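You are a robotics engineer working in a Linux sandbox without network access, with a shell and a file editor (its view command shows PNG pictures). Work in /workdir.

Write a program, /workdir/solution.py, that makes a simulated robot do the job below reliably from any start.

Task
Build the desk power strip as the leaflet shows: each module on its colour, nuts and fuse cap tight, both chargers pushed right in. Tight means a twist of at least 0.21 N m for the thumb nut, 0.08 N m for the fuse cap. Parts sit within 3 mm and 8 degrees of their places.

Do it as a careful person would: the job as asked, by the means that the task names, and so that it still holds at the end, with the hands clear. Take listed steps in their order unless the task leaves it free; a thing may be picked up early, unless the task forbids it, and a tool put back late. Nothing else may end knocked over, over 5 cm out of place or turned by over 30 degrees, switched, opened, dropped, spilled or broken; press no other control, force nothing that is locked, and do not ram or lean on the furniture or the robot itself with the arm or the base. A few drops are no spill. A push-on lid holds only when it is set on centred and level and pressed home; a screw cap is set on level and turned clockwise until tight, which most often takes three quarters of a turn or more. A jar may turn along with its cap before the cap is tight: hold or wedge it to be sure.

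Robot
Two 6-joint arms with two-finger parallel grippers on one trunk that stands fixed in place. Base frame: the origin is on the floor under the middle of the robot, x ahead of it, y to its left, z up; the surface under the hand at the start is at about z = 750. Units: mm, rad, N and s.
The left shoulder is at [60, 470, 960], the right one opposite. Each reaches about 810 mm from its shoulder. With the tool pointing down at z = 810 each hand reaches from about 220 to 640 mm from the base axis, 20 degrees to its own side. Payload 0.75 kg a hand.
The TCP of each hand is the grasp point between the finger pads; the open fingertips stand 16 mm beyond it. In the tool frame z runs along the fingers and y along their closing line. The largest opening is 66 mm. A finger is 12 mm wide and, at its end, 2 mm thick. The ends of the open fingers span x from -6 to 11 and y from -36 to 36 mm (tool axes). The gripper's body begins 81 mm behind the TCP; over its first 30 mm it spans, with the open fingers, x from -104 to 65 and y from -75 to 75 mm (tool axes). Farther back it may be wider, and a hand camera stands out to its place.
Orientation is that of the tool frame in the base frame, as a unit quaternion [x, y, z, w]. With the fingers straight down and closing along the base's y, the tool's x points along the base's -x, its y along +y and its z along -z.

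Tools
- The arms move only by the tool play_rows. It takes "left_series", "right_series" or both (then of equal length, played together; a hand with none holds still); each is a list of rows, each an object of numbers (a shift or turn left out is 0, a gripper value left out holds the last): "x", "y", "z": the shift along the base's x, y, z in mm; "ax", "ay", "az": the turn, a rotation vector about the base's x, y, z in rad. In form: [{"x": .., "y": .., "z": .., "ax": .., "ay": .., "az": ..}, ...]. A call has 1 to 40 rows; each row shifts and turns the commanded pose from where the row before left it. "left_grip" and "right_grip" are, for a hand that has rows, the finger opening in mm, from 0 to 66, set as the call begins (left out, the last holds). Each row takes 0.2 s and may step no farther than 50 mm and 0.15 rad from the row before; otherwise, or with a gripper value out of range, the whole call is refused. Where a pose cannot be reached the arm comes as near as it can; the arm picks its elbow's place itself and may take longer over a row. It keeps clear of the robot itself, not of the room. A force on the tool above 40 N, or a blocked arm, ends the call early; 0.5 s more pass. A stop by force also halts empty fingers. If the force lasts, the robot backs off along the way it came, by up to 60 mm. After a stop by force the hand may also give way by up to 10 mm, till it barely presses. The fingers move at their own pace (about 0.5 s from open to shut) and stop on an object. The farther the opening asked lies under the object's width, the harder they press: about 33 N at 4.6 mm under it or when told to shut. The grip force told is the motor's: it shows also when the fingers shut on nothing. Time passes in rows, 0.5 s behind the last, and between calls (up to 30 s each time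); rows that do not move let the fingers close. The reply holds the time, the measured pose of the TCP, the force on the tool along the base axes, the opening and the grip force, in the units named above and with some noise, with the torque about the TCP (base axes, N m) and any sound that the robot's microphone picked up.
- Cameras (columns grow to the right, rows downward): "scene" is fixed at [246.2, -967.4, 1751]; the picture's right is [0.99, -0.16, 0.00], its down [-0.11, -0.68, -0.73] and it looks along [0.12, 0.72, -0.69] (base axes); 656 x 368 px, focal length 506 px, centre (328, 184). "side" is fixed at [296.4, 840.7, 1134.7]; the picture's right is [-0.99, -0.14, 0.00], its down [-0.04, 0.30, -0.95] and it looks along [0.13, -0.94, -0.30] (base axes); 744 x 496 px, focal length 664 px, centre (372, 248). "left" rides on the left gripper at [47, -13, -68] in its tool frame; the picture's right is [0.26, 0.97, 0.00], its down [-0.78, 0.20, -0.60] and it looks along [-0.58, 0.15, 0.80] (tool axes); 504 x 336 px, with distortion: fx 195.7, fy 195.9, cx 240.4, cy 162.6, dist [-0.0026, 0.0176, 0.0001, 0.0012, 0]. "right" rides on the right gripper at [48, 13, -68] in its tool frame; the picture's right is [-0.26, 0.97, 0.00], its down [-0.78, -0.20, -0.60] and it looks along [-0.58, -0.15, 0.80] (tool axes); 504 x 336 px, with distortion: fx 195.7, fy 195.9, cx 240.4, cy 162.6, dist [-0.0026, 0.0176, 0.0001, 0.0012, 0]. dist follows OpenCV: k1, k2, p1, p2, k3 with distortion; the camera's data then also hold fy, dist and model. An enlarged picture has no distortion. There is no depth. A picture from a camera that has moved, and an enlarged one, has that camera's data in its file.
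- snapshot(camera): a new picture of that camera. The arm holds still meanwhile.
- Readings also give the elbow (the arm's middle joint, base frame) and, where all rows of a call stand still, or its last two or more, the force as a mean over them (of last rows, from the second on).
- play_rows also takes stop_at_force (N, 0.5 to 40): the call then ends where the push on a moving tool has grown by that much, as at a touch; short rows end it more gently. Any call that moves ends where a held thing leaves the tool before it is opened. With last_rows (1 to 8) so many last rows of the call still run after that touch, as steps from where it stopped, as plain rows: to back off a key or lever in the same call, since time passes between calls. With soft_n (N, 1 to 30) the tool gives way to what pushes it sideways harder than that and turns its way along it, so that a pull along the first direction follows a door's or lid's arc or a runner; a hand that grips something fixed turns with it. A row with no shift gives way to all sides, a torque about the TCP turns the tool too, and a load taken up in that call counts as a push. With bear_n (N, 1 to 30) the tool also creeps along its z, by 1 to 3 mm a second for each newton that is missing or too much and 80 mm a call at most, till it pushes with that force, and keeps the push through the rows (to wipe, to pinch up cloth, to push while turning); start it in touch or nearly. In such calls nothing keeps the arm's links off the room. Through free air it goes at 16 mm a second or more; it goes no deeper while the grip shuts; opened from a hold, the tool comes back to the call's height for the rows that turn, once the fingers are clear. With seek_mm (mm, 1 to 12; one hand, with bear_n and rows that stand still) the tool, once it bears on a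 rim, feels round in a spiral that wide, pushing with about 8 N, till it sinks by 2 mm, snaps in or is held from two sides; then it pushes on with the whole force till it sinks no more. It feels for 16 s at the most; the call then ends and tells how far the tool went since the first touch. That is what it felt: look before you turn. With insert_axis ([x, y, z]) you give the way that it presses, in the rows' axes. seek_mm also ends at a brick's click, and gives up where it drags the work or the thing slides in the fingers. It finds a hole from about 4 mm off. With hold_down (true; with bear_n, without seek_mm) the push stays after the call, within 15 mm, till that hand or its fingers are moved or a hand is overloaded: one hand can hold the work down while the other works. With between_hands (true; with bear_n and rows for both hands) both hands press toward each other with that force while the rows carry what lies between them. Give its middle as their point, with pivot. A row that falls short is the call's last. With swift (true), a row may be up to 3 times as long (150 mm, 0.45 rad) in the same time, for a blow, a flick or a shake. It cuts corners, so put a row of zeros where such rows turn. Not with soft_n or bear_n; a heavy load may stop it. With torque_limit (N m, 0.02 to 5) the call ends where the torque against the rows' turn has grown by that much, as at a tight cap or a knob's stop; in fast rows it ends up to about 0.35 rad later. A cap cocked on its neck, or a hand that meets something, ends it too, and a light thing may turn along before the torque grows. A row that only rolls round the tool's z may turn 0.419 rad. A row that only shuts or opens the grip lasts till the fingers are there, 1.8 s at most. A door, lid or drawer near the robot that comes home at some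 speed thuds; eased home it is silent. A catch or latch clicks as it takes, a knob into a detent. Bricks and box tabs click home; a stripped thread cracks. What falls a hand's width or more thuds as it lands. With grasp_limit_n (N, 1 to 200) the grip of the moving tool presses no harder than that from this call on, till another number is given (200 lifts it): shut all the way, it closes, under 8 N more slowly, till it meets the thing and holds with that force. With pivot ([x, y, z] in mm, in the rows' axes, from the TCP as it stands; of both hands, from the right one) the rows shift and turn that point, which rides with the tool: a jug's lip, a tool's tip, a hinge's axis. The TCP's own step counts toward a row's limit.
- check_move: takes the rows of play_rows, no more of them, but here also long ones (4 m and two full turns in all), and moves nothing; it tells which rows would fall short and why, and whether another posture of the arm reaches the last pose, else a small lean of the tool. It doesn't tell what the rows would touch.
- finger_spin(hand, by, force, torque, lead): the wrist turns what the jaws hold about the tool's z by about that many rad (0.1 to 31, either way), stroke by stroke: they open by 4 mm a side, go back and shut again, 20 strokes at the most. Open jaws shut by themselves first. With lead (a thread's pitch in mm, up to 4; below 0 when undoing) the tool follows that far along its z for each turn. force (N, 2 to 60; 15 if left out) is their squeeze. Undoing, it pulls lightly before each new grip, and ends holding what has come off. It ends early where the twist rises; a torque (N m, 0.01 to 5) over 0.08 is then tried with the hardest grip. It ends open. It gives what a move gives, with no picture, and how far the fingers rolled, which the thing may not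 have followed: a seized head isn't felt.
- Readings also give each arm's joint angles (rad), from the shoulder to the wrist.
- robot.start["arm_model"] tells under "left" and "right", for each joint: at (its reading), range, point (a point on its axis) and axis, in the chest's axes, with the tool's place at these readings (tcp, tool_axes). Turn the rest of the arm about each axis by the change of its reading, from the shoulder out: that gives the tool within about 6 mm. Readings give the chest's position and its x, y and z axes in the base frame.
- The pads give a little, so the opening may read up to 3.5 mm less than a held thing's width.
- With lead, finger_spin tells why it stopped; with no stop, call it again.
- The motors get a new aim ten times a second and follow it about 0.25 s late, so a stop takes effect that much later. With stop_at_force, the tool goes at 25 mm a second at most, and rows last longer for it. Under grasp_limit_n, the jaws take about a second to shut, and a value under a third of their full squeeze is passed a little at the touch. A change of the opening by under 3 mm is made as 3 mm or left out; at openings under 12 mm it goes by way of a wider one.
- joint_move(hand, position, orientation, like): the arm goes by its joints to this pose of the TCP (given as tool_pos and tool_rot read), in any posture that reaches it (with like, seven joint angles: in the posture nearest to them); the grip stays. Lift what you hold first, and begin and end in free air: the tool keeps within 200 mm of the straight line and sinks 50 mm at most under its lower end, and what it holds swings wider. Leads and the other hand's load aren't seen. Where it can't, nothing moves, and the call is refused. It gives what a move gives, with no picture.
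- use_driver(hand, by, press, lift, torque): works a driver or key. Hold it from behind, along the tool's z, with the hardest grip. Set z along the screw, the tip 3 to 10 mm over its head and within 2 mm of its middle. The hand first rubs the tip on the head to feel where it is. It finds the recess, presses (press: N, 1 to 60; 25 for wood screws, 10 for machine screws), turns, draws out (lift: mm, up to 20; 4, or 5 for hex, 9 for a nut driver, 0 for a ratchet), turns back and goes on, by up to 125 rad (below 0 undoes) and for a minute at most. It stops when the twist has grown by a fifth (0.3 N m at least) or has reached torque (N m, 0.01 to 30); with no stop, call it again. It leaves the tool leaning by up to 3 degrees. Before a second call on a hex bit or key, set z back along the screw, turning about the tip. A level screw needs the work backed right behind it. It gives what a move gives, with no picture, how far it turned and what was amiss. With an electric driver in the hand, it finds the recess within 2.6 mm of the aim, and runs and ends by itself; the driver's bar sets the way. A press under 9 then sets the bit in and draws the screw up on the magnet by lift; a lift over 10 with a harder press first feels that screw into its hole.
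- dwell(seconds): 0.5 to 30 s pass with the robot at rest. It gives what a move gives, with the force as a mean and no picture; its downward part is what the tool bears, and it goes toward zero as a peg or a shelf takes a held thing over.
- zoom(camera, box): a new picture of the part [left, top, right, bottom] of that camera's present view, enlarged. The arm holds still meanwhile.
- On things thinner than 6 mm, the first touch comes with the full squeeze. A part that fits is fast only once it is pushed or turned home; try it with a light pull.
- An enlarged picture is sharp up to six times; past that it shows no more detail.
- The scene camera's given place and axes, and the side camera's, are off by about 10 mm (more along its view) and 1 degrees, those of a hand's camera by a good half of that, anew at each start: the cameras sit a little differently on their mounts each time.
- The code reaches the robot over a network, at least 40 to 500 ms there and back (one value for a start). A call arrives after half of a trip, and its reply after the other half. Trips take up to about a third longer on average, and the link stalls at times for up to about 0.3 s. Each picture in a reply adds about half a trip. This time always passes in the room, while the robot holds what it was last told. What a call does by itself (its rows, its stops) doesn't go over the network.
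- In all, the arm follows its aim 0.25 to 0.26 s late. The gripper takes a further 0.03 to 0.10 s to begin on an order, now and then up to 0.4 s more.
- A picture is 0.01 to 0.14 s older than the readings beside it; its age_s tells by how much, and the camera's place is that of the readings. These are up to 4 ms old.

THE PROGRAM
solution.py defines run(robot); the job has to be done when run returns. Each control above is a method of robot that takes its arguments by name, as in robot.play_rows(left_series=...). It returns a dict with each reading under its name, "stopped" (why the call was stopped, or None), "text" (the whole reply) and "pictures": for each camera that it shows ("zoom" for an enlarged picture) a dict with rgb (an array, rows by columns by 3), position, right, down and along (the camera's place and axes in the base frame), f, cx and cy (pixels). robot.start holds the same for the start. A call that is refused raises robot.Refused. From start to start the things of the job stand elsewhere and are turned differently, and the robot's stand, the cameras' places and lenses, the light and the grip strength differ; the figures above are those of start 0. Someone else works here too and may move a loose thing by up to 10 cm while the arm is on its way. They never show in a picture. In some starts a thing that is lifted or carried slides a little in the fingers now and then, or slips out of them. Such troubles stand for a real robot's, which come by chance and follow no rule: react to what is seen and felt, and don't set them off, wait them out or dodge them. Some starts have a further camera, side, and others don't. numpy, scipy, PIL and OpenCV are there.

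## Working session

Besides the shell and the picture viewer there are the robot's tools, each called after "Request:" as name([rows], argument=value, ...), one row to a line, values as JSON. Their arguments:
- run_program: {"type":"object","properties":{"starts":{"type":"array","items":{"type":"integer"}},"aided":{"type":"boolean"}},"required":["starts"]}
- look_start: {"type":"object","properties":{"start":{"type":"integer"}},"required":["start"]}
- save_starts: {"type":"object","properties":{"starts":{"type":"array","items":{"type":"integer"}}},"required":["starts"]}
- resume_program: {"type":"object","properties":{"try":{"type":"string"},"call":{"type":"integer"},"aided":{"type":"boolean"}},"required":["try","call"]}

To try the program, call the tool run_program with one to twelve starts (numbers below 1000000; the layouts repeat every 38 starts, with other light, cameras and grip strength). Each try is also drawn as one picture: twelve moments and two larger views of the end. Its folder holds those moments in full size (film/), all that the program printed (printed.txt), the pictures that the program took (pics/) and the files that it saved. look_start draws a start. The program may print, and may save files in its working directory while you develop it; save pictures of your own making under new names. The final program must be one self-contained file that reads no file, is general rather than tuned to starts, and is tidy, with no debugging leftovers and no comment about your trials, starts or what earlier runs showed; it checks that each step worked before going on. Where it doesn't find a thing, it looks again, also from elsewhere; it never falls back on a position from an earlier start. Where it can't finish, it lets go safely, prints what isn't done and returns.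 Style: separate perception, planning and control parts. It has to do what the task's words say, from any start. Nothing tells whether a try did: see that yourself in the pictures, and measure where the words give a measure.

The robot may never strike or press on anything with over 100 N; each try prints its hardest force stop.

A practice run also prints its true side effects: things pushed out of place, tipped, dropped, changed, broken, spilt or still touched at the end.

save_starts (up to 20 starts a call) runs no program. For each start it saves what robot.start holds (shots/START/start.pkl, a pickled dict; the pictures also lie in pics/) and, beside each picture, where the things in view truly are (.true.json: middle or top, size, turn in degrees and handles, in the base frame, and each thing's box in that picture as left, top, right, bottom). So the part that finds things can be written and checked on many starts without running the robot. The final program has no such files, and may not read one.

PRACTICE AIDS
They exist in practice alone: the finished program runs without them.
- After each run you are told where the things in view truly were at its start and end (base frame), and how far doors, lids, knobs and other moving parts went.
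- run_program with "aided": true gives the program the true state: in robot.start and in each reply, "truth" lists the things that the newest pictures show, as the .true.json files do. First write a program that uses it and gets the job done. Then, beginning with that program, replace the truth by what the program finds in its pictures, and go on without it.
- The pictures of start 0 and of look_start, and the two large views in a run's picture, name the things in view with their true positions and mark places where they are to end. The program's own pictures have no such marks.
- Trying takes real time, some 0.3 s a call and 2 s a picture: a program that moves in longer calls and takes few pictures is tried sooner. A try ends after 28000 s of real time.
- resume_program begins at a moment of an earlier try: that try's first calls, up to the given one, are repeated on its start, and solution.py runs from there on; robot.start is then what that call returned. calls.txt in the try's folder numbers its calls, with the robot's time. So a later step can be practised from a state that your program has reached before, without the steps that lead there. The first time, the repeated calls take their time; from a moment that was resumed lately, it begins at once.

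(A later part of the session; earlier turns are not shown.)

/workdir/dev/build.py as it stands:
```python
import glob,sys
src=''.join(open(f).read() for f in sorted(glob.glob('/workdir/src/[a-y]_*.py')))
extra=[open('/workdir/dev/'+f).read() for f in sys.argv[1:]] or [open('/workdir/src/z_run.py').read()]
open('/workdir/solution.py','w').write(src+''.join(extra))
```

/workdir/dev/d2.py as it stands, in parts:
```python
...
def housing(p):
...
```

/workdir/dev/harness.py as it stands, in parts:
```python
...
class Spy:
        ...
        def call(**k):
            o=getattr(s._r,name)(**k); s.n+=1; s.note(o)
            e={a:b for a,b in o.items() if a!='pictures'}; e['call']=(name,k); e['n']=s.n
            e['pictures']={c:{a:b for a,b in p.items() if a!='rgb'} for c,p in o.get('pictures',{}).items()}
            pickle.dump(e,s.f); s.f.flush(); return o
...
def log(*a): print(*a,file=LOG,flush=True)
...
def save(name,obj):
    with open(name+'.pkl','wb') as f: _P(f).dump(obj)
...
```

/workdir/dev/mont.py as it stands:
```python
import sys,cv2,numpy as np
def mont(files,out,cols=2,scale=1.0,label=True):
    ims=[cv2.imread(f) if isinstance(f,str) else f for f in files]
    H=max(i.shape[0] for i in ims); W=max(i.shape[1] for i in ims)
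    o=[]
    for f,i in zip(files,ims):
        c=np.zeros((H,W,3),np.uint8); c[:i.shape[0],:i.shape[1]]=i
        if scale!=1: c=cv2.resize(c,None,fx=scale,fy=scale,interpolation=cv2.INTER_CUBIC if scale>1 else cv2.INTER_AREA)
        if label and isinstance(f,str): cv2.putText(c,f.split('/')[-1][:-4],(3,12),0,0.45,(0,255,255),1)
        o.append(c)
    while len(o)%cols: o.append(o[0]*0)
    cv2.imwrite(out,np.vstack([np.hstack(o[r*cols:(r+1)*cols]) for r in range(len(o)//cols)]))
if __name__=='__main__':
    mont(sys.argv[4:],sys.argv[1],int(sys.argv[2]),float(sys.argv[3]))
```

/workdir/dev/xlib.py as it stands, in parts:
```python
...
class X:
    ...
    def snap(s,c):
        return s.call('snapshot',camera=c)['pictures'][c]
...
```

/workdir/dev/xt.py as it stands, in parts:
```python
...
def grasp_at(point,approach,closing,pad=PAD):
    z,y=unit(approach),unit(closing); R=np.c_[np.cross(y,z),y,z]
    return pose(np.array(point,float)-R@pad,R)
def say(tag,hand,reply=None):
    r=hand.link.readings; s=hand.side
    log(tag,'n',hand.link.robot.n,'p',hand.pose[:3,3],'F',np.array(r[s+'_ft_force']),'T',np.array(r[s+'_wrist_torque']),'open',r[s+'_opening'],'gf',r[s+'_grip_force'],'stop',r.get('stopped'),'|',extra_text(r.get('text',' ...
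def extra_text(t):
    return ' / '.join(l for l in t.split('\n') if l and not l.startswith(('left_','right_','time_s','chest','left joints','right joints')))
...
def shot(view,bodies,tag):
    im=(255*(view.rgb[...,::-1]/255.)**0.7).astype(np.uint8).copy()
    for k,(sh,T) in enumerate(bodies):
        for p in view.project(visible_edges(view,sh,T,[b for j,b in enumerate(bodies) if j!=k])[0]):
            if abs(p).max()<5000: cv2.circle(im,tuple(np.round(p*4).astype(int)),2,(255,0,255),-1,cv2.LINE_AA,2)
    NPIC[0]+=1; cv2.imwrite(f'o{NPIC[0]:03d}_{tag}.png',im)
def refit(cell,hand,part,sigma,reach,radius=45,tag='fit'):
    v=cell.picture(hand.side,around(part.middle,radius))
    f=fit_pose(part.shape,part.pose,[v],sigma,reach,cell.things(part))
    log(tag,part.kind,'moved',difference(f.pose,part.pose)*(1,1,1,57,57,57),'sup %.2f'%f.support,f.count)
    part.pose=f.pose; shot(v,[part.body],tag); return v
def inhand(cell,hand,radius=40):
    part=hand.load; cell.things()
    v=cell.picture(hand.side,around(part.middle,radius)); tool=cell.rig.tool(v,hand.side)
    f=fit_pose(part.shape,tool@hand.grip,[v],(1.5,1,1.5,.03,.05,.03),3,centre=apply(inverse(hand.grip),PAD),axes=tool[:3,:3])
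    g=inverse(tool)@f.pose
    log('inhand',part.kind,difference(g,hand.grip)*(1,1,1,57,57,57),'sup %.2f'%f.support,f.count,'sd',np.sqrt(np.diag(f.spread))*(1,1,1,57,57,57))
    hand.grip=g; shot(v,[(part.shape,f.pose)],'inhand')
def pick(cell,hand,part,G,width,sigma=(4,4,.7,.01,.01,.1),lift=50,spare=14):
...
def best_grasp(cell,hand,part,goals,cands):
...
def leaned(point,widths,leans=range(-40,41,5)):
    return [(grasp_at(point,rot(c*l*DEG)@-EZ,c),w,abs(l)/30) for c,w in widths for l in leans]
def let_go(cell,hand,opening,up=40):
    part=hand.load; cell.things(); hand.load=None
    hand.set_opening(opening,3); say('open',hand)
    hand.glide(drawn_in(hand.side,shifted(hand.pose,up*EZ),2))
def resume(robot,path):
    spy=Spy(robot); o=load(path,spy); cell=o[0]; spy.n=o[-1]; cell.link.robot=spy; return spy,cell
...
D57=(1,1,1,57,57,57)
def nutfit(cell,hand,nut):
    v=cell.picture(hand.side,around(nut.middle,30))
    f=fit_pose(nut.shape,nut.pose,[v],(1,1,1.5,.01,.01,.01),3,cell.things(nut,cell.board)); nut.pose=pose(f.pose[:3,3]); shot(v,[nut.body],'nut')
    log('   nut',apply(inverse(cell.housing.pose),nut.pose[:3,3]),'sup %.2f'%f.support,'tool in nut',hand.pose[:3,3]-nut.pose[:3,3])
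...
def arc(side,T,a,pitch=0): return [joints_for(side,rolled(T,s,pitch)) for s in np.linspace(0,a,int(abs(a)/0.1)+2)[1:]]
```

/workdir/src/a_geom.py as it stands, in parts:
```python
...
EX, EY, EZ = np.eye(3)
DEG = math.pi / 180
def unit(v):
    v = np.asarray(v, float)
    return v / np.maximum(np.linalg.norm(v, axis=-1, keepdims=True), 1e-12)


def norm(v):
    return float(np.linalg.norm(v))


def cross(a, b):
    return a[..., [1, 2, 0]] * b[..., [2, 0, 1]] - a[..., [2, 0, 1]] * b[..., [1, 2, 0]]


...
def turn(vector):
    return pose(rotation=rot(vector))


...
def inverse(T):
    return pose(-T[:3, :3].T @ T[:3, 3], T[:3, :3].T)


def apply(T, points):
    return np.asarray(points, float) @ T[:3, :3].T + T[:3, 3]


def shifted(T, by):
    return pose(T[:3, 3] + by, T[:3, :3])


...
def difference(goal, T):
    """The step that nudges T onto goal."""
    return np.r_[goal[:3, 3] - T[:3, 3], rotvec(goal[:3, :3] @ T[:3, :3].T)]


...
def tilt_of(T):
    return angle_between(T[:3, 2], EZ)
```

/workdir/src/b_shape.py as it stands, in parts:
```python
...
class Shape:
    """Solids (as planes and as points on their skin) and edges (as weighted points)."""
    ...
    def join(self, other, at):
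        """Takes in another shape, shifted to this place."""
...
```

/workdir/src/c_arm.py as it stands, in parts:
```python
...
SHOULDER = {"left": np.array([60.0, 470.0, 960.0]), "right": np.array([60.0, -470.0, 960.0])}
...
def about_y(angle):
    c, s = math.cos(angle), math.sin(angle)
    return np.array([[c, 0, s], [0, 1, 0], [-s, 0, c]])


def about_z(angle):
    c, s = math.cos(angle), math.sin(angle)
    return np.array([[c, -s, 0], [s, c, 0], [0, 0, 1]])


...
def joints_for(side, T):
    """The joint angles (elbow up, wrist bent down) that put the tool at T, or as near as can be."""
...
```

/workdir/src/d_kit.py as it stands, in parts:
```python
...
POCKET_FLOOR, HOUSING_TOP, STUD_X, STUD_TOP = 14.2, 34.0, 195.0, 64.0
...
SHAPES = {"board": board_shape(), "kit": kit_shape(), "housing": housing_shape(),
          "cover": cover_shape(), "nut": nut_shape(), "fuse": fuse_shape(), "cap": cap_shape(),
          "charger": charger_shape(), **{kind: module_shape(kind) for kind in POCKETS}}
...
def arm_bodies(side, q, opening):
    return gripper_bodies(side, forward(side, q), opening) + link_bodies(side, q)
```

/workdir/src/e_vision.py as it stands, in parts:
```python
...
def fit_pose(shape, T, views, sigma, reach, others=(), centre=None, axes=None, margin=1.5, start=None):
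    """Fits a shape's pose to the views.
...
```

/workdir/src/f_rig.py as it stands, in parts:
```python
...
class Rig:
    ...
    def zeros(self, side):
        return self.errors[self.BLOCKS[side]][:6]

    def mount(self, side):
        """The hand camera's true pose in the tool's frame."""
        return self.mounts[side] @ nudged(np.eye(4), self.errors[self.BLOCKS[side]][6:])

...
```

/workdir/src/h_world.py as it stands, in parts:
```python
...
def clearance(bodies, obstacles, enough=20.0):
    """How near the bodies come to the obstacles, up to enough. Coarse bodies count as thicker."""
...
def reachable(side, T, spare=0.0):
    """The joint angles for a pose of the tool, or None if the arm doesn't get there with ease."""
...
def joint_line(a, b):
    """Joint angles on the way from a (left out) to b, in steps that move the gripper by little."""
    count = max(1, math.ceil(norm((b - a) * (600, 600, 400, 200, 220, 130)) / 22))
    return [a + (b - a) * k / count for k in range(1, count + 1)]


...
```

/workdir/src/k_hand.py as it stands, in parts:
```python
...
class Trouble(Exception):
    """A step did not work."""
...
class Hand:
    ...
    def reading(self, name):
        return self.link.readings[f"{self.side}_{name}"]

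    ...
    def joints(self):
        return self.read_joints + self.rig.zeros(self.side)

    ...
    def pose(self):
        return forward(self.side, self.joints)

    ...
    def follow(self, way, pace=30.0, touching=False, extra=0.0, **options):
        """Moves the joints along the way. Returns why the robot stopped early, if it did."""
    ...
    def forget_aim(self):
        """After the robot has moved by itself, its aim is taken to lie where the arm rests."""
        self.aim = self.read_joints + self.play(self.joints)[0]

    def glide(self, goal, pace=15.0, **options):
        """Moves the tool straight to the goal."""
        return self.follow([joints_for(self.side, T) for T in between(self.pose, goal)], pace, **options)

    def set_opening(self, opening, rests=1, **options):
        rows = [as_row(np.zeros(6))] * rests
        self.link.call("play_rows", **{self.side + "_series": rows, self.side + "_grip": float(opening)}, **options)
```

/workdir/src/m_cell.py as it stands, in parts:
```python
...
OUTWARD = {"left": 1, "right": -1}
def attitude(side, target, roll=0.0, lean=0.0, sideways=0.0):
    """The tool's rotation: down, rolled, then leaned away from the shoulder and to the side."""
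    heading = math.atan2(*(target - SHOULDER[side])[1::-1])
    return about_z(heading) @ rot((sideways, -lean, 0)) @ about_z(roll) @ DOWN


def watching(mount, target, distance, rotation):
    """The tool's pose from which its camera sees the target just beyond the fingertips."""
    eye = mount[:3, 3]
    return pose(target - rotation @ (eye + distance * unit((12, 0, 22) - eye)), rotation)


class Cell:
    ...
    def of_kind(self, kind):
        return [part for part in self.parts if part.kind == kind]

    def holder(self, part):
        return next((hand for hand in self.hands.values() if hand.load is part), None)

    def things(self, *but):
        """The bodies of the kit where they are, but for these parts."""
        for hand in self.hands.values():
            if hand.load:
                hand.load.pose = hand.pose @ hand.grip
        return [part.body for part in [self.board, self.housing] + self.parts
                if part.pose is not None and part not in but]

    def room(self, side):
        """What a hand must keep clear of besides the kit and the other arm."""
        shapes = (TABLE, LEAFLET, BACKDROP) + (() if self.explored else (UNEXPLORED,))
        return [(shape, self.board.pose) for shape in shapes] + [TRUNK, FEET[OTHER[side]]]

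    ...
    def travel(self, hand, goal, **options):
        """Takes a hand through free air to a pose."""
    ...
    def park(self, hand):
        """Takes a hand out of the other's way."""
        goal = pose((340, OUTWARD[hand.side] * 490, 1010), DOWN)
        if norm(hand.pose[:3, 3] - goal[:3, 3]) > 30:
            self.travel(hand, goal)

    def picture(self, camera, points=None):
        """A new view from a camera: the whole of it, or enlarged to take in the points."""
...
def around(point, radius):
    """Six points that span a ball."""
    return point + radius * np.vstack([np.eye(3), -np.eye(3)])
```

```bash
cd /workdir/runs/023_start12; cut -c1-320 dev.txt
```

```text
   nut [-194.55   -0.14   55.24] sup 0.79 tool in nut [-0.44  0.05 20.86]
  err [ 2.11 -1.28  1.94  0.09 -0.26 -0.24]
shut n 270 p [453.96 236.65 831.2 ] F [ 3.7 -0.7 -0.6] T [-0.03  0.17  0.06] open 26.8 gf 33.0 stop None | 
turned 5.19 n 272 p [453.49 233.88 831.32] F [-7.9  4.7  4.2] T [-0.2  -0.2   0.14] open 26.8 gf 32.9 stop None | 
   nut [-195.15    1.01   55.32] sup 0.84 tool in nut [-3.74 -0.11 20.18]
  err [-2.61 -0.34 -0.1  -0.07  0.1  -0.49]
shut n 278 p [455.92 232.61 833.21] F [10.8 -7.5  0.2] T [ 0.27  0.26 -0.05] open 25.5 gf 33.2 stop None | 
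turned 5.20 n 280 p [453.53 234.02 832.3 ] F [-0.3 -1.  -0.5] T [0.02 0.02 0.01] open 25.2 gf 32.7 stop None | 
   nut [-194.86   -2.47   54.18] sup 0.82 tool in nut [ 0.55  0.53 22.45]
  err [ 0.72 -0.28  0.78 -0.   -0.21 -0.09]
shut n 286 p [451.71 234.51 830.99] F [ 5.6 -3.2 -0.1] T [0.03 0.44 0.05] open 26.8 gf 32.8 stop None | 
turned 5.20 n 288 p [450.91 234.19 830.25] F [-8.6  5.2 -0.2] T [-0.16 -0.28  0.1 ] open 26.5 gf 32.8 stop None | 
   nut [-194.97   -3.45   53.01] sup 0.81 tool in nut [-1.71 -0.02 21.16]
  err [-0.25  0.75 -1.23  0.14  0.24  0.02]
shut n 294 p [451.43 234.02 831.83] F [10.9 -7.  -1.6] T [ 0.17  0.12 -0.04] open 26.5 gf 33.0 stop None | 
turned 5.19 n 296 p [451.92 234.12 830.92] F [ 3.6 -2.1  1.6] T [0.31 0.28 0.  ] open 26.0 gf 33.1 stop None | 
   nut [-195.05   -3.47   52.2 ] sup 0.82 tool in nut [-0.55 -0.03 22.76]
  err [-1.38 -0.17 -0.5  -0.04 -0.06 -0.38]
shut n 302 p [451.31 233.9  829.99] F [ 5.9 -3.7 -0.5] T [0.09 0.21 0.05] open 25.2 gf 32.6 stop None | 
turned 5.21 n 304 p [450.45 234.53 829.02] F [ 1.1 -1.2  0.9] T [ 0.29 -0.05 -0.04] open 25.2 gf 32.7 stop None | 
   nut [-195.26   -4.7    51.23] sup 0.84 tool in nut [-0.99  0.31 21.84]
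  err [-0.21 -0.13  0.34 -0.05 -0.05 -0.04]
shut n 310 p [449.64 235.11 828.18] F [ 7.6 -5.5 -0.5] T [0.05 0.27 0.06] open 26.8 gf 33.1 stop None | 
turned 5.19 n 312 p [445.52 234.67 826.92] F [-1.7 -1.7  0.5] T [0.12 0.06 0.12] open 26.8 gf 32.4 stop None | 
   nut [-195.25   -8.41   50.49] sup 0.84 tool in nut [-1.24  0.82 21.19]
  err [-0.29  0.09 -1.63  0.07  0.14 -0.28]
shut n 318 p [446.41 233.5  830.54] F [ 7.7 -4.9 -1.2] T [ 0.26  0.12 -0.07] open 25.2 gf 32.7 stop None | 
turned 5.20 n 320 p [447.62 234.5  829.7 ] F [ 6.5 -5.1  5.4] T [0.4  0.29 0.02] open 25.0 gf 33.0 stop None | 
   nut [-195.37   -8.6    49.16] sup 0.83 tool in nut [ 0.34  0.44 24.45]
  err [-1.88 -0.5  -0.13 -0.13  0.26 -0.02]
shut n 326 p [446.19 234.48 826.66] F [ 2.4 -1.7 -0.3] T [-0.04 -0.14  0.02] open 26.8 gf 32.6 stop None | 
turned 5.19 n 328 p [444.09 234.36 825.91] F [-0.3 -1.5  0. ] T [0.28 0.07 0.07] open 26.5 gf 32.6 stop None | 
   nut [-195.2   -11.13   47.95] sup 0.83 tool in nut [-0.57  0.47 22.16]
  err [-1.02  0.14  0.09 -0.11 -0.15 -0.15]
shut n 334 p [443.73 233.29 825.48] F [ 9.1 -6.  -1. ] T [ 0.29  0.18 -0.02] open 25.7 gf 33.2 stop None | 
turned 1.58 n 335 p [442.37 233.91 825.84] F [0.7 0.1 0.1] T [-0.06  0.23 -0.16] open 25.0 gf 32.7 stop stopped in row 19 (left hand): the torque grew by the amount asked; the commanded pose is now the measured one | stopped in row 19 (left hand): the torque grew by the amount asked; the commanded pose is now the measu
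step 0 q6 -0.002 [-0.1, 0.12, 0.05] 25.0 
step 1 q6 -0.002 [-0.11, 0.11, 0.18] 25.0 
step 2 q6 0.000 [-0.07, 0.09, 0.31] 25.0 
step 3 q6 0.010 [0.08, 0.3, 0.4] 25.0 
step 4 q6 0.034 [0.0, 0.05, 0.4] 25.0 
step 5 q6 0.052 [-0.02, 0.1, 0.39] 25.0 
step 6 q6 0.072 [0.0, 0.03, 0.38] 25.0 
step 7 q6 0.086 [-0.04, 0.07, 0.42] 25.0 
step 8 q6 0.102 [0.01, 0.01, 0.4] 25.0 
step 9 q6 0.122 [0.03, 0.02, 0.44] 25.2 
step 10 q6 0.143 [-0.01, -0.06, 0.45] 25.2 
step 11 q6 0.163 [0.0, -0.07, 0.44] 25.2 
step 12 q6 0.176 [-0.08, -0.08, 0.51] 25.2 
step 13 q6 0.195 [-0.06, -0.26, 0.5] 25.2 
step 14 q6 0.216 [-0.12, -0.26, 0.55] 25.2 
step 15 q6 0.231 [0.29, 0.23, 0.55] 25.2 
step 16 q6 0.255 [-0.06, -0.29, 0.48] 25.2 
step 17 q6 0.281 [0.29, 0.18, 0.48] 25.5 
step 18 q6 0.298 [0.24, 0.15, 0.49] 25.5 
step 19 q6 0.320 [0.19, -0.03, 0.48] 25.5 
step 20 q6 0.337 [0.19, 0.05, 0.51] 25.5 
step 21 q6 0.359 [0.1, -0.11, 0.46] 25.5 
step 22 q6 0.379 [0.12, -0.04, 0.41] 25.7 
step 23 q6 0.407 [0.07, -0.26, 0.47] 25.7 
step 24 q6 0.428 [0.02, -0.28, 0.44] 25.7 
   nut [-194.17  -12.08   47.9 ] sup 0.80 tool in nut [-0.18  0.3  21.66]
```

```bash
cd /workdir
cat >> dev/xt.py <<'E'
def rehouse(cell,views,x=0):
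    H=cell.housing.pose; on=[p for p in cell.parts if p.pose is not None and not cell.holder(p) and abs(apply(inverse(H),p.middle)[1])<25 and abs(apply(inverse(H),p.middle)[0])<215]
    sh=Shape(); sh.join(SHAPES['housing'],np.zeros(3)); sh.join(SHAPES['cover'],34*EZ)
    f=fit_pose(sh,H,views,(8,8,.5,.001,.001,.03),12,centre=(x,0,30)); log('rehouse',difference(f.pose,H)*D57,f.support,f.count)
    for p in on: p.pose=f.pose@inverse(H)@p.pose
    cell.housing.pose=f.pose
def meeting(cell,giver,taker,shape,Gg,Gt,wg,wt):
    a,b=Gg[:3,2],Gt[:3,2]; u=unit(a-b); v=a+b if norm(a+b)>0.1 else Gg[:3,0]; v=unit(v-u*(u@v)); out=[]
    for x,z,phi,psi in itertools.product((330,400,470),(900,980),range(0,360,15),(0,)):
        U=-OUTWARD[giver.side]*EY; V=about_y(phi*DEG)@-EZ
        T=pose((x,0,z),np.c_[U,V,np.cross(U,V)]@np.c_[u,v,np.cross(u,v)].T)@pose(-shape.centre)
        qs=[reachable(giver.side,T@Gg,20),reachable(taker.side,T@Gt,20),reachable(giver.side,T@Gg@pose(-50*EZ),20),reachable(taker.side,T@Gt@pose(-50*EZ),20)]
        if all(q is not None for q in qs): out.append((sum(abs(q[3])+.3*abs(q[5])+abs(q[4]-1.2) for q in qs),len(out),T,qs))
    for c,_,T,qs in sorted(out):
        A,B=arm_bodies(giver.side,qs[0],wg+10),arm_bodies(taker.side,qs[1],wt+10)
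        cl=clearance(A,B),clearance(A+B,cell.room('left')[:4]+cell.things(giver.load))
        if cl[0]>1 and cl[1]>15: log('meet',T[:3,3],qs[0],qs[1],cl); return T
    raise Trouble('no meeting %d'%len(out))
def hand_over(cell,giver,taker,Gt,wt,spare=12):
    part=giver.load; T=meeting(cell,giver,taker,part.shape,inverse(giver.grip),Gt,giver.opening,wt)
    cell.travel(giver,T@inverse(giver.grip)); cell.things()
    taker.set_opening(wt+spare); cell.travel(taker,part.pose@Gt@pose(-45*EZ)); inhand(cell,giver,35)
    for back in (18,0):
        cell.things(); v=cell.picture(taker.side,around(part.middle,35)); cell.things()
        f=fit_pose(part.shape,part.pose,[v],(2,2,2,.02,.02,.02),4); log('taker sees',difference(f.pose,part.pose)*D57,f.support,f.count); shot(v,[(part.shape,f.pose)],'taker')
        taker.glide(f.pose@Gt@pose(-back*EZ),6); say('near',taker); log('  err',difference(f.pose@Gt,taker.pose)*D57)
    shot(cell.picture('side',around(part.middle,120)),[],'side')
    w=giver.opening; taker.set_opening(0,3); say('shut',taker); giver.set_opening(w+12,3); say('open',giver)
    giver.load=None; taker.load=part; taker.grip=inverse(taker.pose)@f.pose
    giver.glide(giver.pose@pose(-45*EZ)); inhand(cell,taker,35); cell.park(giver)
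E
cat > dev/x3.py <<'E'
def run(robot):
    spy,cell=resume(robot,'/workdir/runs/023_start12/s.pkl')
    L,R=cell.hands['left'],cell.hands['right']
    try:
        L.link.call('play_rows',left_series=[{'z':20}]*2); L.forget_aim()
        cell.of_kind('nut')[0].pose=cell.housing.pose@pose((-195,0,46))
        cell.park(L); rehouse(cell,[cell.picture(c,around(cell.housing.middle,240)) for c in('side','scene')])
        fuse=cell.of_kind('fuse')[0]; fuse.pose=pose(fuse.pose[:3,3],about_z(-.6))
        pick(cell,R,fuse,grasp_at((0,0,27),-EZ,EY),6.3,sigma=(3,3,.7,.03,.03,.01))
        hand_over(cell,R,L,grasp_at((0,0,4),EZ,EX),6.3)
        save('s0',(cell,spy.n)); print(spy.n)
        L.grip=L.grip@pose(32*EZ,about_y(math.pi))
        mod=cell.of_kind('fuse module')[0]
        def top():
            p=apply(mod.pose,(0,0,48)); return max((pose(p,about_z(a)) for a in np.arange(0,6.28,.1)),key=lambda T:(T@inverse(L.grip))[:3,0]@unit(SHOULDER['left']-p))
        cell.travel(L,shifted(top(),25*EZ)@inverse(L.grip)); inhand(cell,L,30)
        refit(cell,L,mod,(2,2,1,.005,.005,.01),4,35); T=top()
        for h in (12,6,3): L.glide(shifted(T,h*EZ)@inverse(L.grip),5); log('   part',difference(L.pose@L.grip,T)*D57)
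        shot(cell.picture('left',around(T[:3,3],30)),[],'over')
        L.link.call('play_rows',left_series=[{'z':0}]*12,bear_n=3); say('bear',L); log('   part',difference(L.pose@L.grip,T)*D57)
        shot(cell.picture('left',around(T[:3,3],30)),[],'on')
    except Trouble as e: log('TROUBLE',e)
    save('s',(cell,spy.n))
E
python3 dev/build.py harness.py xt.py x3.py
```

```text
(no output)
```

Request:
resume_program(try="023_start12", call=362)

```text
start 12: the program ran to its end; ended at 781 s after 35 calls; force stops 0; side effects: pr link is still touched; picture: runs/024_start12/film.png
truly, at the start (base frame, mm): strip housing middle [444.0, 45.0, 788.0], turned -91.0 degrees; fuse module middle [436.0, 319.0, 780.0], turned -45.0 degrees; switch module middle [256.0, -2.0, 774.0], turned -40.0 degrees; socket module middle [493.0, 408.0, 773.0], turned 141.0 degrees; socket module middle [248.0, 130.0, 773.0], turned 123.0 degrees; charging module middle [526.0, 305.0, 773.0], turned 43.0 degrees; network module middle [419.0, 448.0, 772.0], turned -20.0 degrees; cover frame middle [538.0, 39.0, 762.0], turned -91.0 degrees; fuse middle [412.0, -228.0, 772.0], turned -91.0 degrees; thumb nut middle [263.0, 203.0, 764.0], turned 120.0 degrees; phone charger middle [497.0, -230.0, 785.0], turned -91.0 degrees; thumb nut middle [384.0, -24.0, 764.0], turned -91.0 degrees; phone charger middle [495.0, -305.0, 785.0], turned -91.0 degrees; fuse cap middle [409.0, -320.0, 769.0], turned 129.0 degrees; green parts board middle [408.0, 42.0, 761.0], turned -91.0 degrees
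truly, at the end (base frame, mm): strip housing middle [438.0, 45.0, 788.0], turned -90.0 degrees; fuse module middle [437.0, 181.0, 794.0], turned -90.0 degrees; switch module middle [438.0, 125.0, 788.0], turned -90.0 degrees; socket module middle [438.0, 69.0, 787.0], turned 90.0 degrees; socket module middle [438.0, 13.0, 787.0], turned 90.0 degrees; charging module middle [439.0, -43.0, 787.0], turned 90.0 degrees; network module middle [439.0, -99.0, 787.0], turned -90.0 degrees; cover frame middle [438.0, 41.0, 796.0], turned -90.0 degrees; fuse middle [436.0, 181.0, 820.0], turned 117.0 degrees; thumb nut middle [437.0, 236.0, 810.0], turned 173.0 degrees; phone charger middle [497.0, -230.0, 785.0], turned -91.0 degrees; thumb nut middle [384.0, -24.0, 764.0], turned -91.0 degrees; phone charger middle [495.0, -305.0, 785.0], turned -91.0 degrees; fuse cap middle [412.0, -316.0, 769.0], turned 59.0 degrees; green parts board middle [409.0, 42.0, 761.0], turned -91.0 degrees; leaflet middle [744.0, 99.0, 883.0], turned -88.0 degrees
388
```

```bash
cd /workdir/runs/024_start12; cut -c1-320 dev.txt; ls o0* | tr '\n' ' '
```

```text
rehouse [-5.27 -1.25 -0.02 -0.    0.01  1.54] 0.7206730446321854 692
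above n 368 p [ 417.89 -232.35  838.73] F [-7.4 -5.2  3.5] T [-0.27  0.2   0.06] open 20.0 gf 0.0 stop None | 
fit fuse moved [ 0.04 -1.72 -1.14 -1.22 -0.74  0.  ] sup 0.71 90
at n 371 p [ 419.41 -232.18  792.55] F [1.5 1.1 4.5] T [-0.08  0.3  -0.12] open 20.0 gf 0.1 stop None | 
  err [-0.01 -0.41  0.37 -0.02  0.09  0.09]
shut n 372 p [ 419.41 -232.18  792.05] F [-0.2 -0.5  6. ] T [-0.15  0.23 -0.01] open 4.7 gf 33.5 stop None | 
lifted n 373 p [ 419.11 -231.54  841.1 ] F [ 1.   0.8 -7.2] T [ 0.18 -0.21 -0.02] open 4.7 gf 32.7 stop None | 
inhand fuse [-0.24  0.08  0.03 -0.88  0.62  0.01] sup 0.79 52 sd [0.38 0.35 0.7  0.29 0.37 1.71]
meet [470.09  16.   980.12] [0.54 0.69 1.5  1.9  1.13 0.62] [-0.54  0.69  1.49 -1.89  1.14  0.94] (np.float64(11.963979506437596), 20.0)
inhand fuse [ 0.88  0.12 -1.72 -0.71 -0.07  0.03] sup 0.75 54 sd [0.17 0.79 0.52 0.39 1.71 0.27]
taker sees [ 0.09 -2.78 -0.26  0.17 -0.02  1.29] 0.8573315387451916 81
near n 380 p [475.93  36.8  982.12] F [-10.1   6.    3.6] T [-0.1  -0.08 -0.33] open 17.7 gf 0.0 stop None | 
  err [ -1.89 -17.94   0.24   0.34   0.2    0.35]
taker sees [ 1.7  -4.73 -0.16  0.31 -0.   -0.61] 0.8305858045106843 72
near n 382 p [475.98  17.11 981.92] F [-10.7   7.6   1.8] T [-0.2   0.09 -0.09] open 17.7 gf 0.0 stop None | 
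  err [-0.38 -0.51 -0.01 -0.31 -0.   -0.16]
shut n 384 p [476.08  17.02 981.71] F [-5.5  4.2  2. ] T [-0.17  0.02 -0.16] open 4.7 gf 32.9 stop None | 
open n 385 p [471.38 -21.1  977.05] F [-4.8 -1.6  3.3] T [-0.3  -0.07 -0.15] open 16.9 gf 0.1 stop None | 
inhand fuse [ 0.31  0.52  0.83 -1.11 -2.39 -0.02] sup 0.74 48 sd [0.59 1.   0.33 0.69 1.71 0.98]
inhand fuse [ 0.83 -0.13 -1.7   0.51  0.31  0.02] sup 0.94 49 sd [0.48 0.21 0.89 0.36 0.47 1.71]
fit fuse module moved [-1.15  1.66  3.92 -0.54 -0.32 -0.22] sup 0.65 176
   part [-0.65  0.63 12.47 -0.2  -0.08  0.06]
   part [-0.95  1.76  4.81  0.49  0.19  0.17]
   part [-0.86  0.39  2.12  0.38  0.22  0.18]
bear n 396 p [447.01 176.29 842.04] F [ 1.2 -0.1  4. ] T [0.11 0.33 0.07] open 4.7 gf 33.1 stop None | 
   part [ -0.13  -0.12 -18.89   0.3   -0.12   0.11]
o001_fit.png o002_inhand.png o003_inhand.png o004_taker.png o005_taker.png o006_side.png o007_inhand.png o008_inhand.png o009_fit.png o010_over.png o011_on.png 
```

```bash
cd /workdir/runs/024_start12; python3 ../../dev/mont.py ../../dev/m.png 4 0.62 o002* o003* o005* o006* o007* o009* o010* o011*; python3 -c "
import cv2;i=cv2.imread('/workdir/dev/m.png');print(i.shape)"
```

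```text
(616, 1844, 3)
```

View /workdir/dev/m.png

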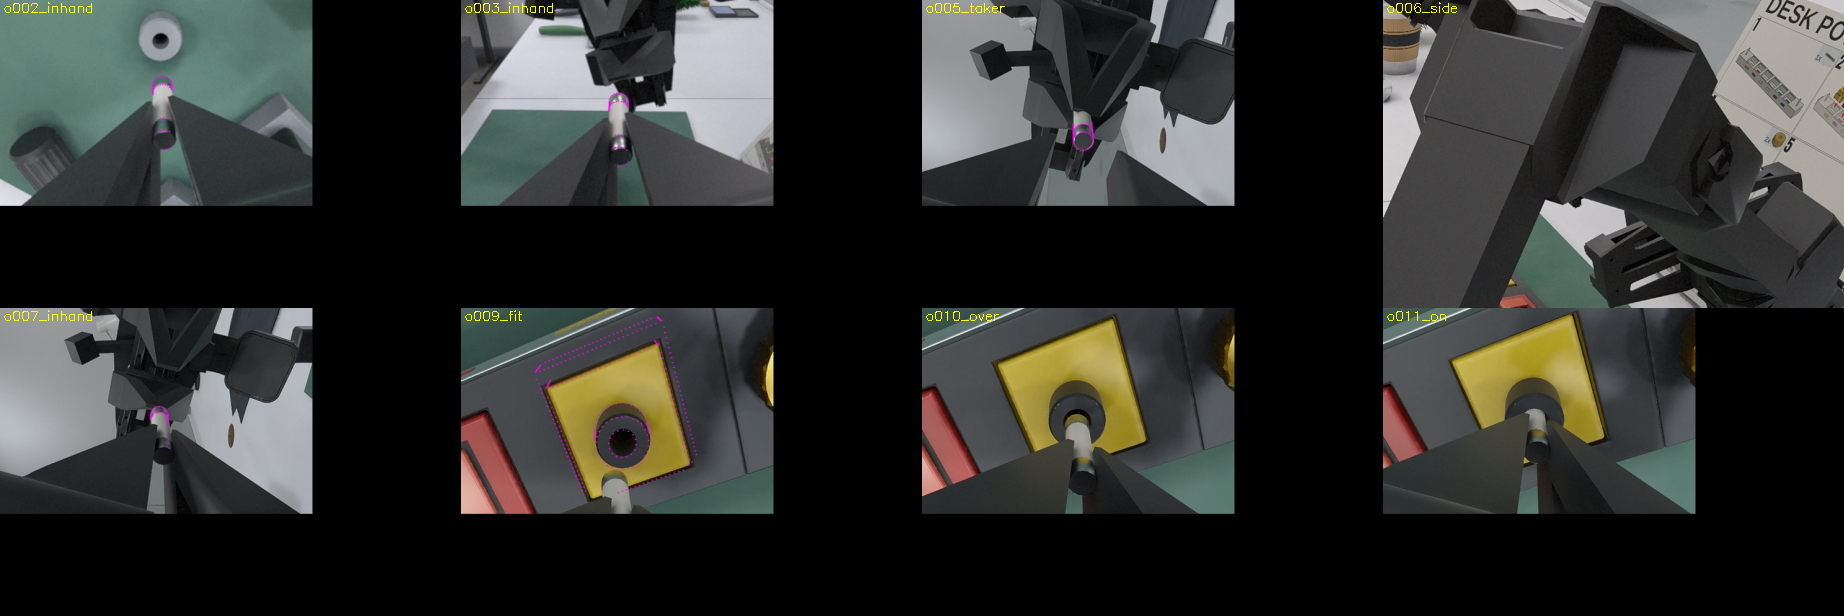

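```bash
cd /workdir; cat > dev/x3.py <<'E'
def run(robot):
    spy,cell=resume(robot,'/workdir/runs/024_start12/s.pkl')
    L,R=cell.hands['left'],cell.hands['right']; H=cell.housing.pose
    try:
        fuse=L.load; z=L.pose[2,3]
        for f in (8,15):
            L.link.call('play_rows',left_series=[{'z':0}]*8,bear_n=f); say('bear %d dz %.1f'%(f,L.pose[2,3]-z),L)
        L.forget_aim(); let_go(cell,L,18); fuse.pose=H@pose((-140,0,48))
        mod=cell.of_kind('fuse module')[0]; mod.pose=H@pose((-140,0,POCKET_FLOOR))
        cell.park(L)
        cap=cell.of_kind('cap')[0]; c=cap.middle+(3,4,0); vs=[]
        for roll in (-70,60):
            cell.travel(R,watching(cell.rig.mount('right'),c,150,attitude('right',c,roll*DEG,0))); vs.append(cell.picture('right',around(c,40)))
        fits=[fit_pose(cap.shape,pose(c,about_z(a*DEG)@about_y(90*DEG))@pose(-cap.shape.centre),vs,(4,4,.7,.02,.02,.2),6) for a in range(0,360,20)]
        log([round(f.support,2) for f in fits]); cap.pose=max(fits,key=lambda f:f.support).pose
        for v in vs: shot(v,[cap.body],'cap')
        pick(cell,R,cap,grasp_at((0,0,10),EX,EY,(3.3,0,12.5)),26,sigma=(3,3,.7,.02,.02,.05))
        hand_over(cell,R,L,grasp_at((0,0,29),-EZ,EX,(0,0,11)),26)
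        p=apply(mod.pose,(0,0,48)); T=max((pose(p,about_z(a)) for a in np.arange(0,6.28,.1)),key=lambda T:(T@inverse(L.grip))[:3,0]@unit(SHOULDER['left']-p))
        cell.travel(L,shifted(T,42*EZ)@inverse(L.grip)); inhand(cell,L,35)
        v=cell.picture('left',around(p,60)); rehouse(cell,[v],-140); shot(v,cell.things(cell.board),'neck'); T=pose(apply(mod.pose,(0,0,48)),T[:3,:3])
        for h in (24,14,7,3): L.glide(shifted(T,h*EZ)@inverse(L.grip),5); log('   part',difference(L.pose@L.grip,T)*D57)
        save('s0',(cell,T,spy.n)); print(spy.n)
        L.link.call('play_rows',left_series=[{'z':0}]*12,bear_n=4); say('bear',L); log('   part',difference(L.pose@L.grip,T)*D57)
        shot(cell.picture('side',around(p,60)),[],'on'); L.forget_aim(); cell.things(); L.load=None
        G=grasp_at((0,0,29),-EZ,EY,(0,0,11)); cap.pose=pose(cap.pose[:3,3])
        for k in range(8):
            L.set_opening(36,2); nutfit(cell,L,cap)
            T=cap.pose@G; T=T@turn(EZ*(-2.6-joints_for('left',T)[5]))
            way=joint_line(L.joints,joints_for('left',T)); L.follow(way); L.glide(T); log('  err',difference(T,L.pose)*D57)
            L.set_opening(0,2); say('shut',L); q=L.joints[5]
            stop=L.follow(arc('left',T,5.2,2.),touching=True,torque_limit=0.1); say('turned %.2f'%(L.joints[5]-q),L)
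            if stop: break
        q=L.joints[5]
        for k in range(12):
            L.link.call('play_rows',left_series=[{'az':-0.02}]); r=L.link.readings
            log('step',k,'q6 %.3f'%(L.joints[5]-q),r['left_wrist_torque'],r['left_opening'],extra_text(r['text']))
        L.set_opening(38,2); nutfit(cell,L,cap)
    except Trouble as e: log('TROUBLE',e)
    save('s',(cell,spy.n))
E
python3 dev/build.py harness.py xt.py x3.py
```

```text
(no output)
```

Request:
resume_program(try="024_start12", call=397)

```text
start 12: the program ran to its end; ended at 956 s after 77 calls; force stops 0; side effects: none; picture: runs/025_start12/film.png
truly, at the start (base frame, mm): strip housing middle [444.0, 45.0, 788.0], turned -91.0 degrees; fuse module middle [436.0, 319.0, 780.0], turned -45.0 degrees; switch module middle [256.0, -2.0, 774.0], turned -40.0 degrees; socket module middle [493.0, 408.0, 773.0], turned 141.0 degrees; socket module middle [248.0, 130.0, 773.0], turned 123.0 degrees; charging module middle [526.0, 305.0, 773.0], turned 43.0 degrees; network module middle [419.0, 448.0, 772.0], turned -20.0 degrees; cover frame middle [538.0, 39.0, 762.0], turned -91.0 degrees; fuse middle [412.0, -228.0, 772.0], turned -91.0 degrees; thumb nut middle [263.0, 203.0, 764.0], turned 120.0 degrees; phone charger middle [497.0, -230.0, 785.0], turned -91.0 degrees; thumb nut middle [384.0, -24.0, 764.0], turned -91.0 degrees; phone charger middle [495.0, -305.0, 785.0], turned -91.0 degrees; fuse cap middle [409.0, -320.0, 769.0], turned 129.0 degrees; green parts board middle [408.0, 42.0, 761.0], turned -91.0 degrees
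truly, at the end (base frame, mm): strip housing middle [437.0, 44.0, 788.0], turned -89.0 degrees; fuse module middle [435.0, 181.0, 794.0], turned -90.0 degrees; switch module middle [436.0, 125.0, 788.0], turned -89.0 degrees; socket module middle [437.0, 69.0, 787.0], turned 90.0 degrees; socket module middle [438.0, 13.0, 787.0], turned 91.0 degrees; charging module middle [438.0, -43.0, 787.0], turned 90.0 degrees; network module middle [439.0, -99.0, 787.0], turned -89.0 degrees; cover frame middle [437.0, 41.0, 796.0], turned -90.0 degrees; fuse middle [436.0, 180.0, 820.0], turned 118.0 degrees; thumb nut middle [435.0, 236.0, 810.0], turned 173.0 degrees; phone charger middle [497.0, -230.0, 785.0], turned -91.0 degrees; thumb nut middle [384.0, -24.0, 764.0], turned -91.0 degrees; phone charger middle [495.0, -305.0, 785.0], turned -91.0 degrees; fuse cap middle [435.0, 181.0, 823.0], turned 127.0 degrees; green parts board middle [409.0, 42.0, 761.0], turned -91.0 degrees; leaflet middle [744.0, 99.0, 883.0], turned -88.0 degrees
435
```

```bash
cd /workdir/runs/025_start12; cut -c1-220 dev.txt | grep -v "^above\|^lifted\|^near\|^open"; ls o0* | tr '\n' ' '
```

```text
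bear 8 dz -0.5 n 398 p [447.88 176.22 841.54] F [ 2.3 -1.2 10.6] T [ 0.24  0.27 -0.01] open 4.7 gf 33.3 stop None | 
bear 15 dz -0.6 n 399 p [449.19 175.14 841.4 ] F [-3.   1.2 16.6] T [0.21 0.3  0.04] open 4.7 gf 32.5 stop None | 
[np.float64(0.23), np.float64(0.22), np.float64(0.21), np.float64(0.18), np.float64(0.17), np.float64(0.21), np.float64(0.27), np.float64(0.62), np.float64(0.62), np.float64(0.22), np.float64(0.19), np.float64(0.2), np.f
fit cap moved [-0.37  0.84  1.14 -0.05 -0.08  0.01] sup 0.66 224
at n 411 p [ 419.18 -319.72  781.36] F [0.9 1.3 3.9] T [-0.21  0.26  0.09] open 39.8 gf 0.2 stop None | 
  err [ 0.09  0.14  0.24  0.12 -0.02  0.26]
shut n 412 p [ 418.99 -319.52  780.76] F [0.6 0.6 6.2] T [-0.23  0.2   0.07] open 24.7 gf 33.0 stop None | 
inhand cap [-1.21 -0.52  1.21  0.02  0.74  0.48] sup 0.64 176 sd [0.14 0.14 0.17 1.5  0.85 0.2 ]
meet [470.   -12.81 967.35] [ 0.66  0.61  1.12  0.73  1.   -1.2 ] [-0.65  0.6   1.1  -0.72  1.03 -0.39] (np.float64(10.710932235689178), 20.0)
inhand cap [-0.01  0.29 -0.23  0.    0.39  0.96] sup 0.54 176 sd [0.14 0.19 0.13 0.28 1.24 1.2 ]
taker sees [ 1.92 -3.21  0.52  2.54 -3.26  3.29] 0.6670689524450435 192
  err [ -0.09 -11.31 -15.21   0.23   0.19  -0.06]
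taker sees [ 1.98 -3.03 -0.13  2.86 -2.88  2.86] 0.728565874307126 189
  err [ 0.24 -0.61  1.02 -0.17 -0.05 -0.27]
shut n 424 p [470.32  11.04 998.03] F [-12.8   9.8  -0.1] T [-0.32 -0.2   0.14] open 24.4 gf 33.2 stop None | 
inhand cap [ 1.04 -1.04  0.43  1.87  1.46 -0.02] sup 0.75 153 sd [0.15 0.16 0.19 0.17 1.21 1.22]
inhand cap [-0.04 -0.07  0.16  0.12  0.08 -0.  ] sup 0.78 153 sd [0.16 0.13 0.19 0.15 0.18 1.71]
rehouse [ 0.96  1.17  0.12 -0.    0.    0.35] 0.5341101172494092 268
   part [-0.38  0.44 24.93  0.21  0.15  0.01]
   part [-0.12  0.17 13.33  0.22  0.14 -0.06]
   part [ 0.13  0.59  6.48 -0.09 -0.12 -0.14]
   part [ 0.33  0.33  3.69 -0.19 -0.09 -0.13]
bear n 436 p [444.28 178.94 849.13] F [-2.6  1.8  5.7] T [-0.2  -0.35 -0.05] open 24.4 gf 33.4 stop None | 
   part [-0.29 -0.38 -8.91 -0.24  0.04 -0.34]
   nut [-139.5    -0.55   53.75] sup 0.73 tool in nut [ 0.27 -1.2  39.45]
  err [ 1.52 -2.54  5.22 -0.26 -0.27 -0.22]
shut n 442 p [442.39 181.45 845.64] F [ 1.9 -2.5 -0.4] T [-0.07 -0.19 -0.04] open 24.4 gf 33.0 stop None | 
turned 5.19 n 444 p [443.2  177.21 853.26] F [-0.2 -0.3  3.6] T [0.21 0.47 0.09] open 24.2 gf 32.7 stop None | 
   nut [-139.49    0.05   54.28] sup 0.79 tool in nut [-0.17 -2.6  42.88]
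  err [-1.98 -0.56  0.48  0.04 -0.06 -0.73]
shut n 450 p [445.26 178.44 850.38] F [ 8.4 -6.8  0. ] T [ 0.01 -0.14  0.  ] open 24.4 gf 32.6 stop None | 
turned 5.20 n 452 p [443.13 178.53 848.97] F [ 1.9 -1.2  0.4] T [0.16 0.37 0.08] open 24.4 gf 32.9 stop None | 
   nut [-139.67   -1.75   52.76] sup 0.81 tool in nut [-0.15 -0.22 40.27]
  err [-1.65  1.54  1.46  0.    0.1   0.13]
shut n 458 p [443.44 177.43 848.08] F [11.8 -9.4  0.9] T [0.18 0.18 0.02] open 24.7 gf 33.2 stop None | 
turned 4.64 n 460 p [443.59 180.56 846.9 ] F [-3.6  2.3  0.3] T [-0.23 -0.1  -0.06] open 24.4 gf 33.3 stop stopped in row 5 (left hand): the torque grew by the amount asked; the commanded pose is now the measured one | s
step 0 q6 0.008 [-0.1, -0.34, 0.0] 24.4 
step 1 q6 0.021 [0.33, 0.28, 0.06] 24.4 
step 2 q6 0.023 [-0.17, 0.03, 0.2] 24.4 
step 3 q6 0.037 [-0.06, -0.2, 0.28] 24.4 
step 4 q6 0.047 [-0.13, 0.09, 0.36] 24.4 
step 5 q6 0.065 [-0.16, -0.04, 0.45] 24.4 
step 6 q6 0.081 [-0.11, 0.02, 0.52] 24.4 
step 7 q6 0.097 [-0.1, 0.04, 0.49] 24.4 
step 8 q6 0.124 [0.19, 0.38, 0.41] 24.4 
step 9 q6 0.140 [-0.04, 0.21, 0.5] 24.4 
step 10 q6 0.162 [0.09, 0.32, 0.48] 24.4 
step 11 q6 0.178 [0.1, 0.35, 0.53] 24.4 
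   nut [-139.9    -2.2    51.18] sup 0.81 tool in nut [ 1.05  0.83 39.69]
o001_cap.png o002_cap.png o003_fit.png o004_inhand.png o005_inhand.png o006_taker.png o007_taker.png o008_side.png o009_inhand.png o010_inhand.png o011_neck.png o012_on.png o013_nut.png o014_nut.png o015_nut.png o016_nut.png 
```

```bash
cd /workdir
cat > dev/x3.py <<'E'
def run(robot):
    spy,cell=resume(robot,'/workdir/runs/025_start12/s.pkl')
    L,R=cell.hands['left'],cell.hands['right']; H=cell.housing.pose
    try:
        L.link.call('play_rows',left_series=[{'z':20}]*2); L.forget_aim(); cell.park(L)
        for k,x in enumerate((28,-28)):
            ch=cell.of_kind('charger')[k]; H=cell.housing.pose
            seat=H@pose((x,0,48-14))
            G,w,goal=best_grasp(cell,R,ch,[seat,seat@turn(EZ*math.pi)],leaned((0,0,44),[(EY,36),(-EY,36)],(-30,-25,-15,15,25,30)))
            log('== lean',180-tilt_of(G)/DEG)
            pick(cell,R,ch,G,w,sigma=(3,3,1,.02,.02,.05))
            cell.travel(R,shifted(goal,40*EZ)@inverse(R.grip)); inhand(cell,R,40)
            v=cell.picture('right',around(goal[:3,3]+14*EZ,55)); rehouse(cell,[v],x); goal=cell.housing.pose@inverse(H)@goal; H=cell.housing.pose
            mod=cell.of_kind('socket module')[1-k]; mod.pose=H@pose((x,0,POCKET_FLOOR))
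            f=fit_pose(mod.shape,mod.pose,[v],(.6,.6,.4,.002,.002,.015),2,cell.things(mod)); log('module',difference(f.pose,mod.pose)*D57,f.support); goal=f.pose@inverse(mod.pose)@goal; mod.pose=f.pose
            shot(v,cell.things(cell.board),'sock')
            goal=shifted(goal,k*np.array((1.6,1.2,0)))
            for h in (28,21,17): R.glide(shifted(goal,h*EZ)@inverse(R.grip),5); log('   part',difference(R.pose@R.grip,goal)*D57)
            shot(cell.picture('right',around(goal[:3,3]+20*EZ,30)),[],'over')
            save(f's{k}',(cell,goal,spy.n)); print(spy.n)
            if k:
                R.link.call('play_rows',right_series=[{'z':0}]*4,bear_n=8,seek_mm=4,insert_axis=[0,0,-1]); say('seek',R); log('   part',difference(R.pose@R.grip,goal)*D57); log(R.link.readings['text'][-400:])
            for n in range(10):
                R.link.call('play_rows',right_series=[{'z':-3.5}]+[{'z':0}]*2); say('push',R); log('   part',difference(R.pose@R.grip,goal)*D57)
                if R.link.readings['stopped'] or R.reading('ft_force')[2]>33: break
            R.forget_aim(); shot(cell.picture('right',around(goal[:3,3]+20*EZ,30)),[],'in')
            R.link.call('play_rows',right_series=[{'z':12}]); R.forget_aim(); let_go(cell,R,48)
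            shot(cell.picture('side',around(goal[:3,3]+20*EZ,60)),[],'side')
    except Trouble as e: log('TROUBLE',e)
    save('s',(cell,spy.n))
E
python3 dev/build.py harness.py xt.py x3.py
```

```text
(no output)
```

Request:
resume_program(try="025_start12", call=474)

```text
start 12: the program ran to its end; ended at 1085 s after 64 calls; force stops 0; side effects: none; picture: runs/026_start12/film.png
truly, at the start (base frame, mm): strip housing middle [444.0, 45.0, 788.0], turned -91.0 degrees; fuse module middle [436.0, 319.0, 780.0], turned -45.0 degrees; switch module middle [256.0, -2.0, 774.0], turned -40.0 degrees; socket module middle [493.0, 408.0, 773.0], turned 141.0 degrees; socket module middle [248.0, 130.0, 773.0], turned 123.0 degrees; charging module middle [526.0, 305.0, 773.0], turned 43.0 degrees; network module middle [419.0, 448.0, 772.0], turned -20.0 degrees; cover frame middle [538.0, 39.0, 762.0], turned -91.0 degrees; fuse middle [412.0, -228.0, 772.0], turned -91.0 degrees; thumb nut middle [263.0, 203.0, 764.0], turned 120.0 degrees; phone charger middle [497.0, -230.0, 785.0], turned -91.0 degrees; thumb nut middle [384.0, -24.0, 764.0], turned -91.0 degrees; phone charger middle [495.0, -305.0, 785.0], turned -91.0 degrees; fuse cap middle [409.0, -320.0, 769.0], turned 129.0 degrees; green parts board middle [408.0, 42.0, 761.0], turned -91.0 degrees
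truly, at the end (base frame, mm): strip housing middle [434.0, 44.0, 788.0], turned -91.0 degrees; fuse module middle [436.0, 181.0, 794.0], turned -91.0 degrees; switch module middle [435.0, 125.0, 788.0], turned -91.0 degrees; socket module middle [434.0, 69.0, 787.0], turned 89.0 degrees; socket module middle [433.0, 13.0, 787.0], turned 89.0 degrees; charging module middle [432.0, -43.0, 787.0], turned 89.0 degrees; network module middle [431.0, -99.0, 787.0], turned -91.0 degrees; cover frame middle [434.0, 41.0, 796.0], turned -91.0 degrees; fuse middle [437.0, 182.0, 820.0], turned 108.0 degrees; thumb nut middle [437.0, 236.0, 810.0], turned 170.0 degrees; phone charger middle [420.0, 57.0, 817.0], turned 1.0 degrees; thumb nut middle [384.0, -24.0, 764.0], turned -91.0 degrees; phone charger middle [334.0, 152.0, 769.0], turned -142.0 degrees; fuse cap middle [436.0, 181.0, 823.0], turned 139.0 degrees; green parts board middle [409.0, 42.0, 761.0], turned -91.0 degrees; leaflet middle [744.0, 99.0, 883.0], turned -88.0 degrees
491
522
```

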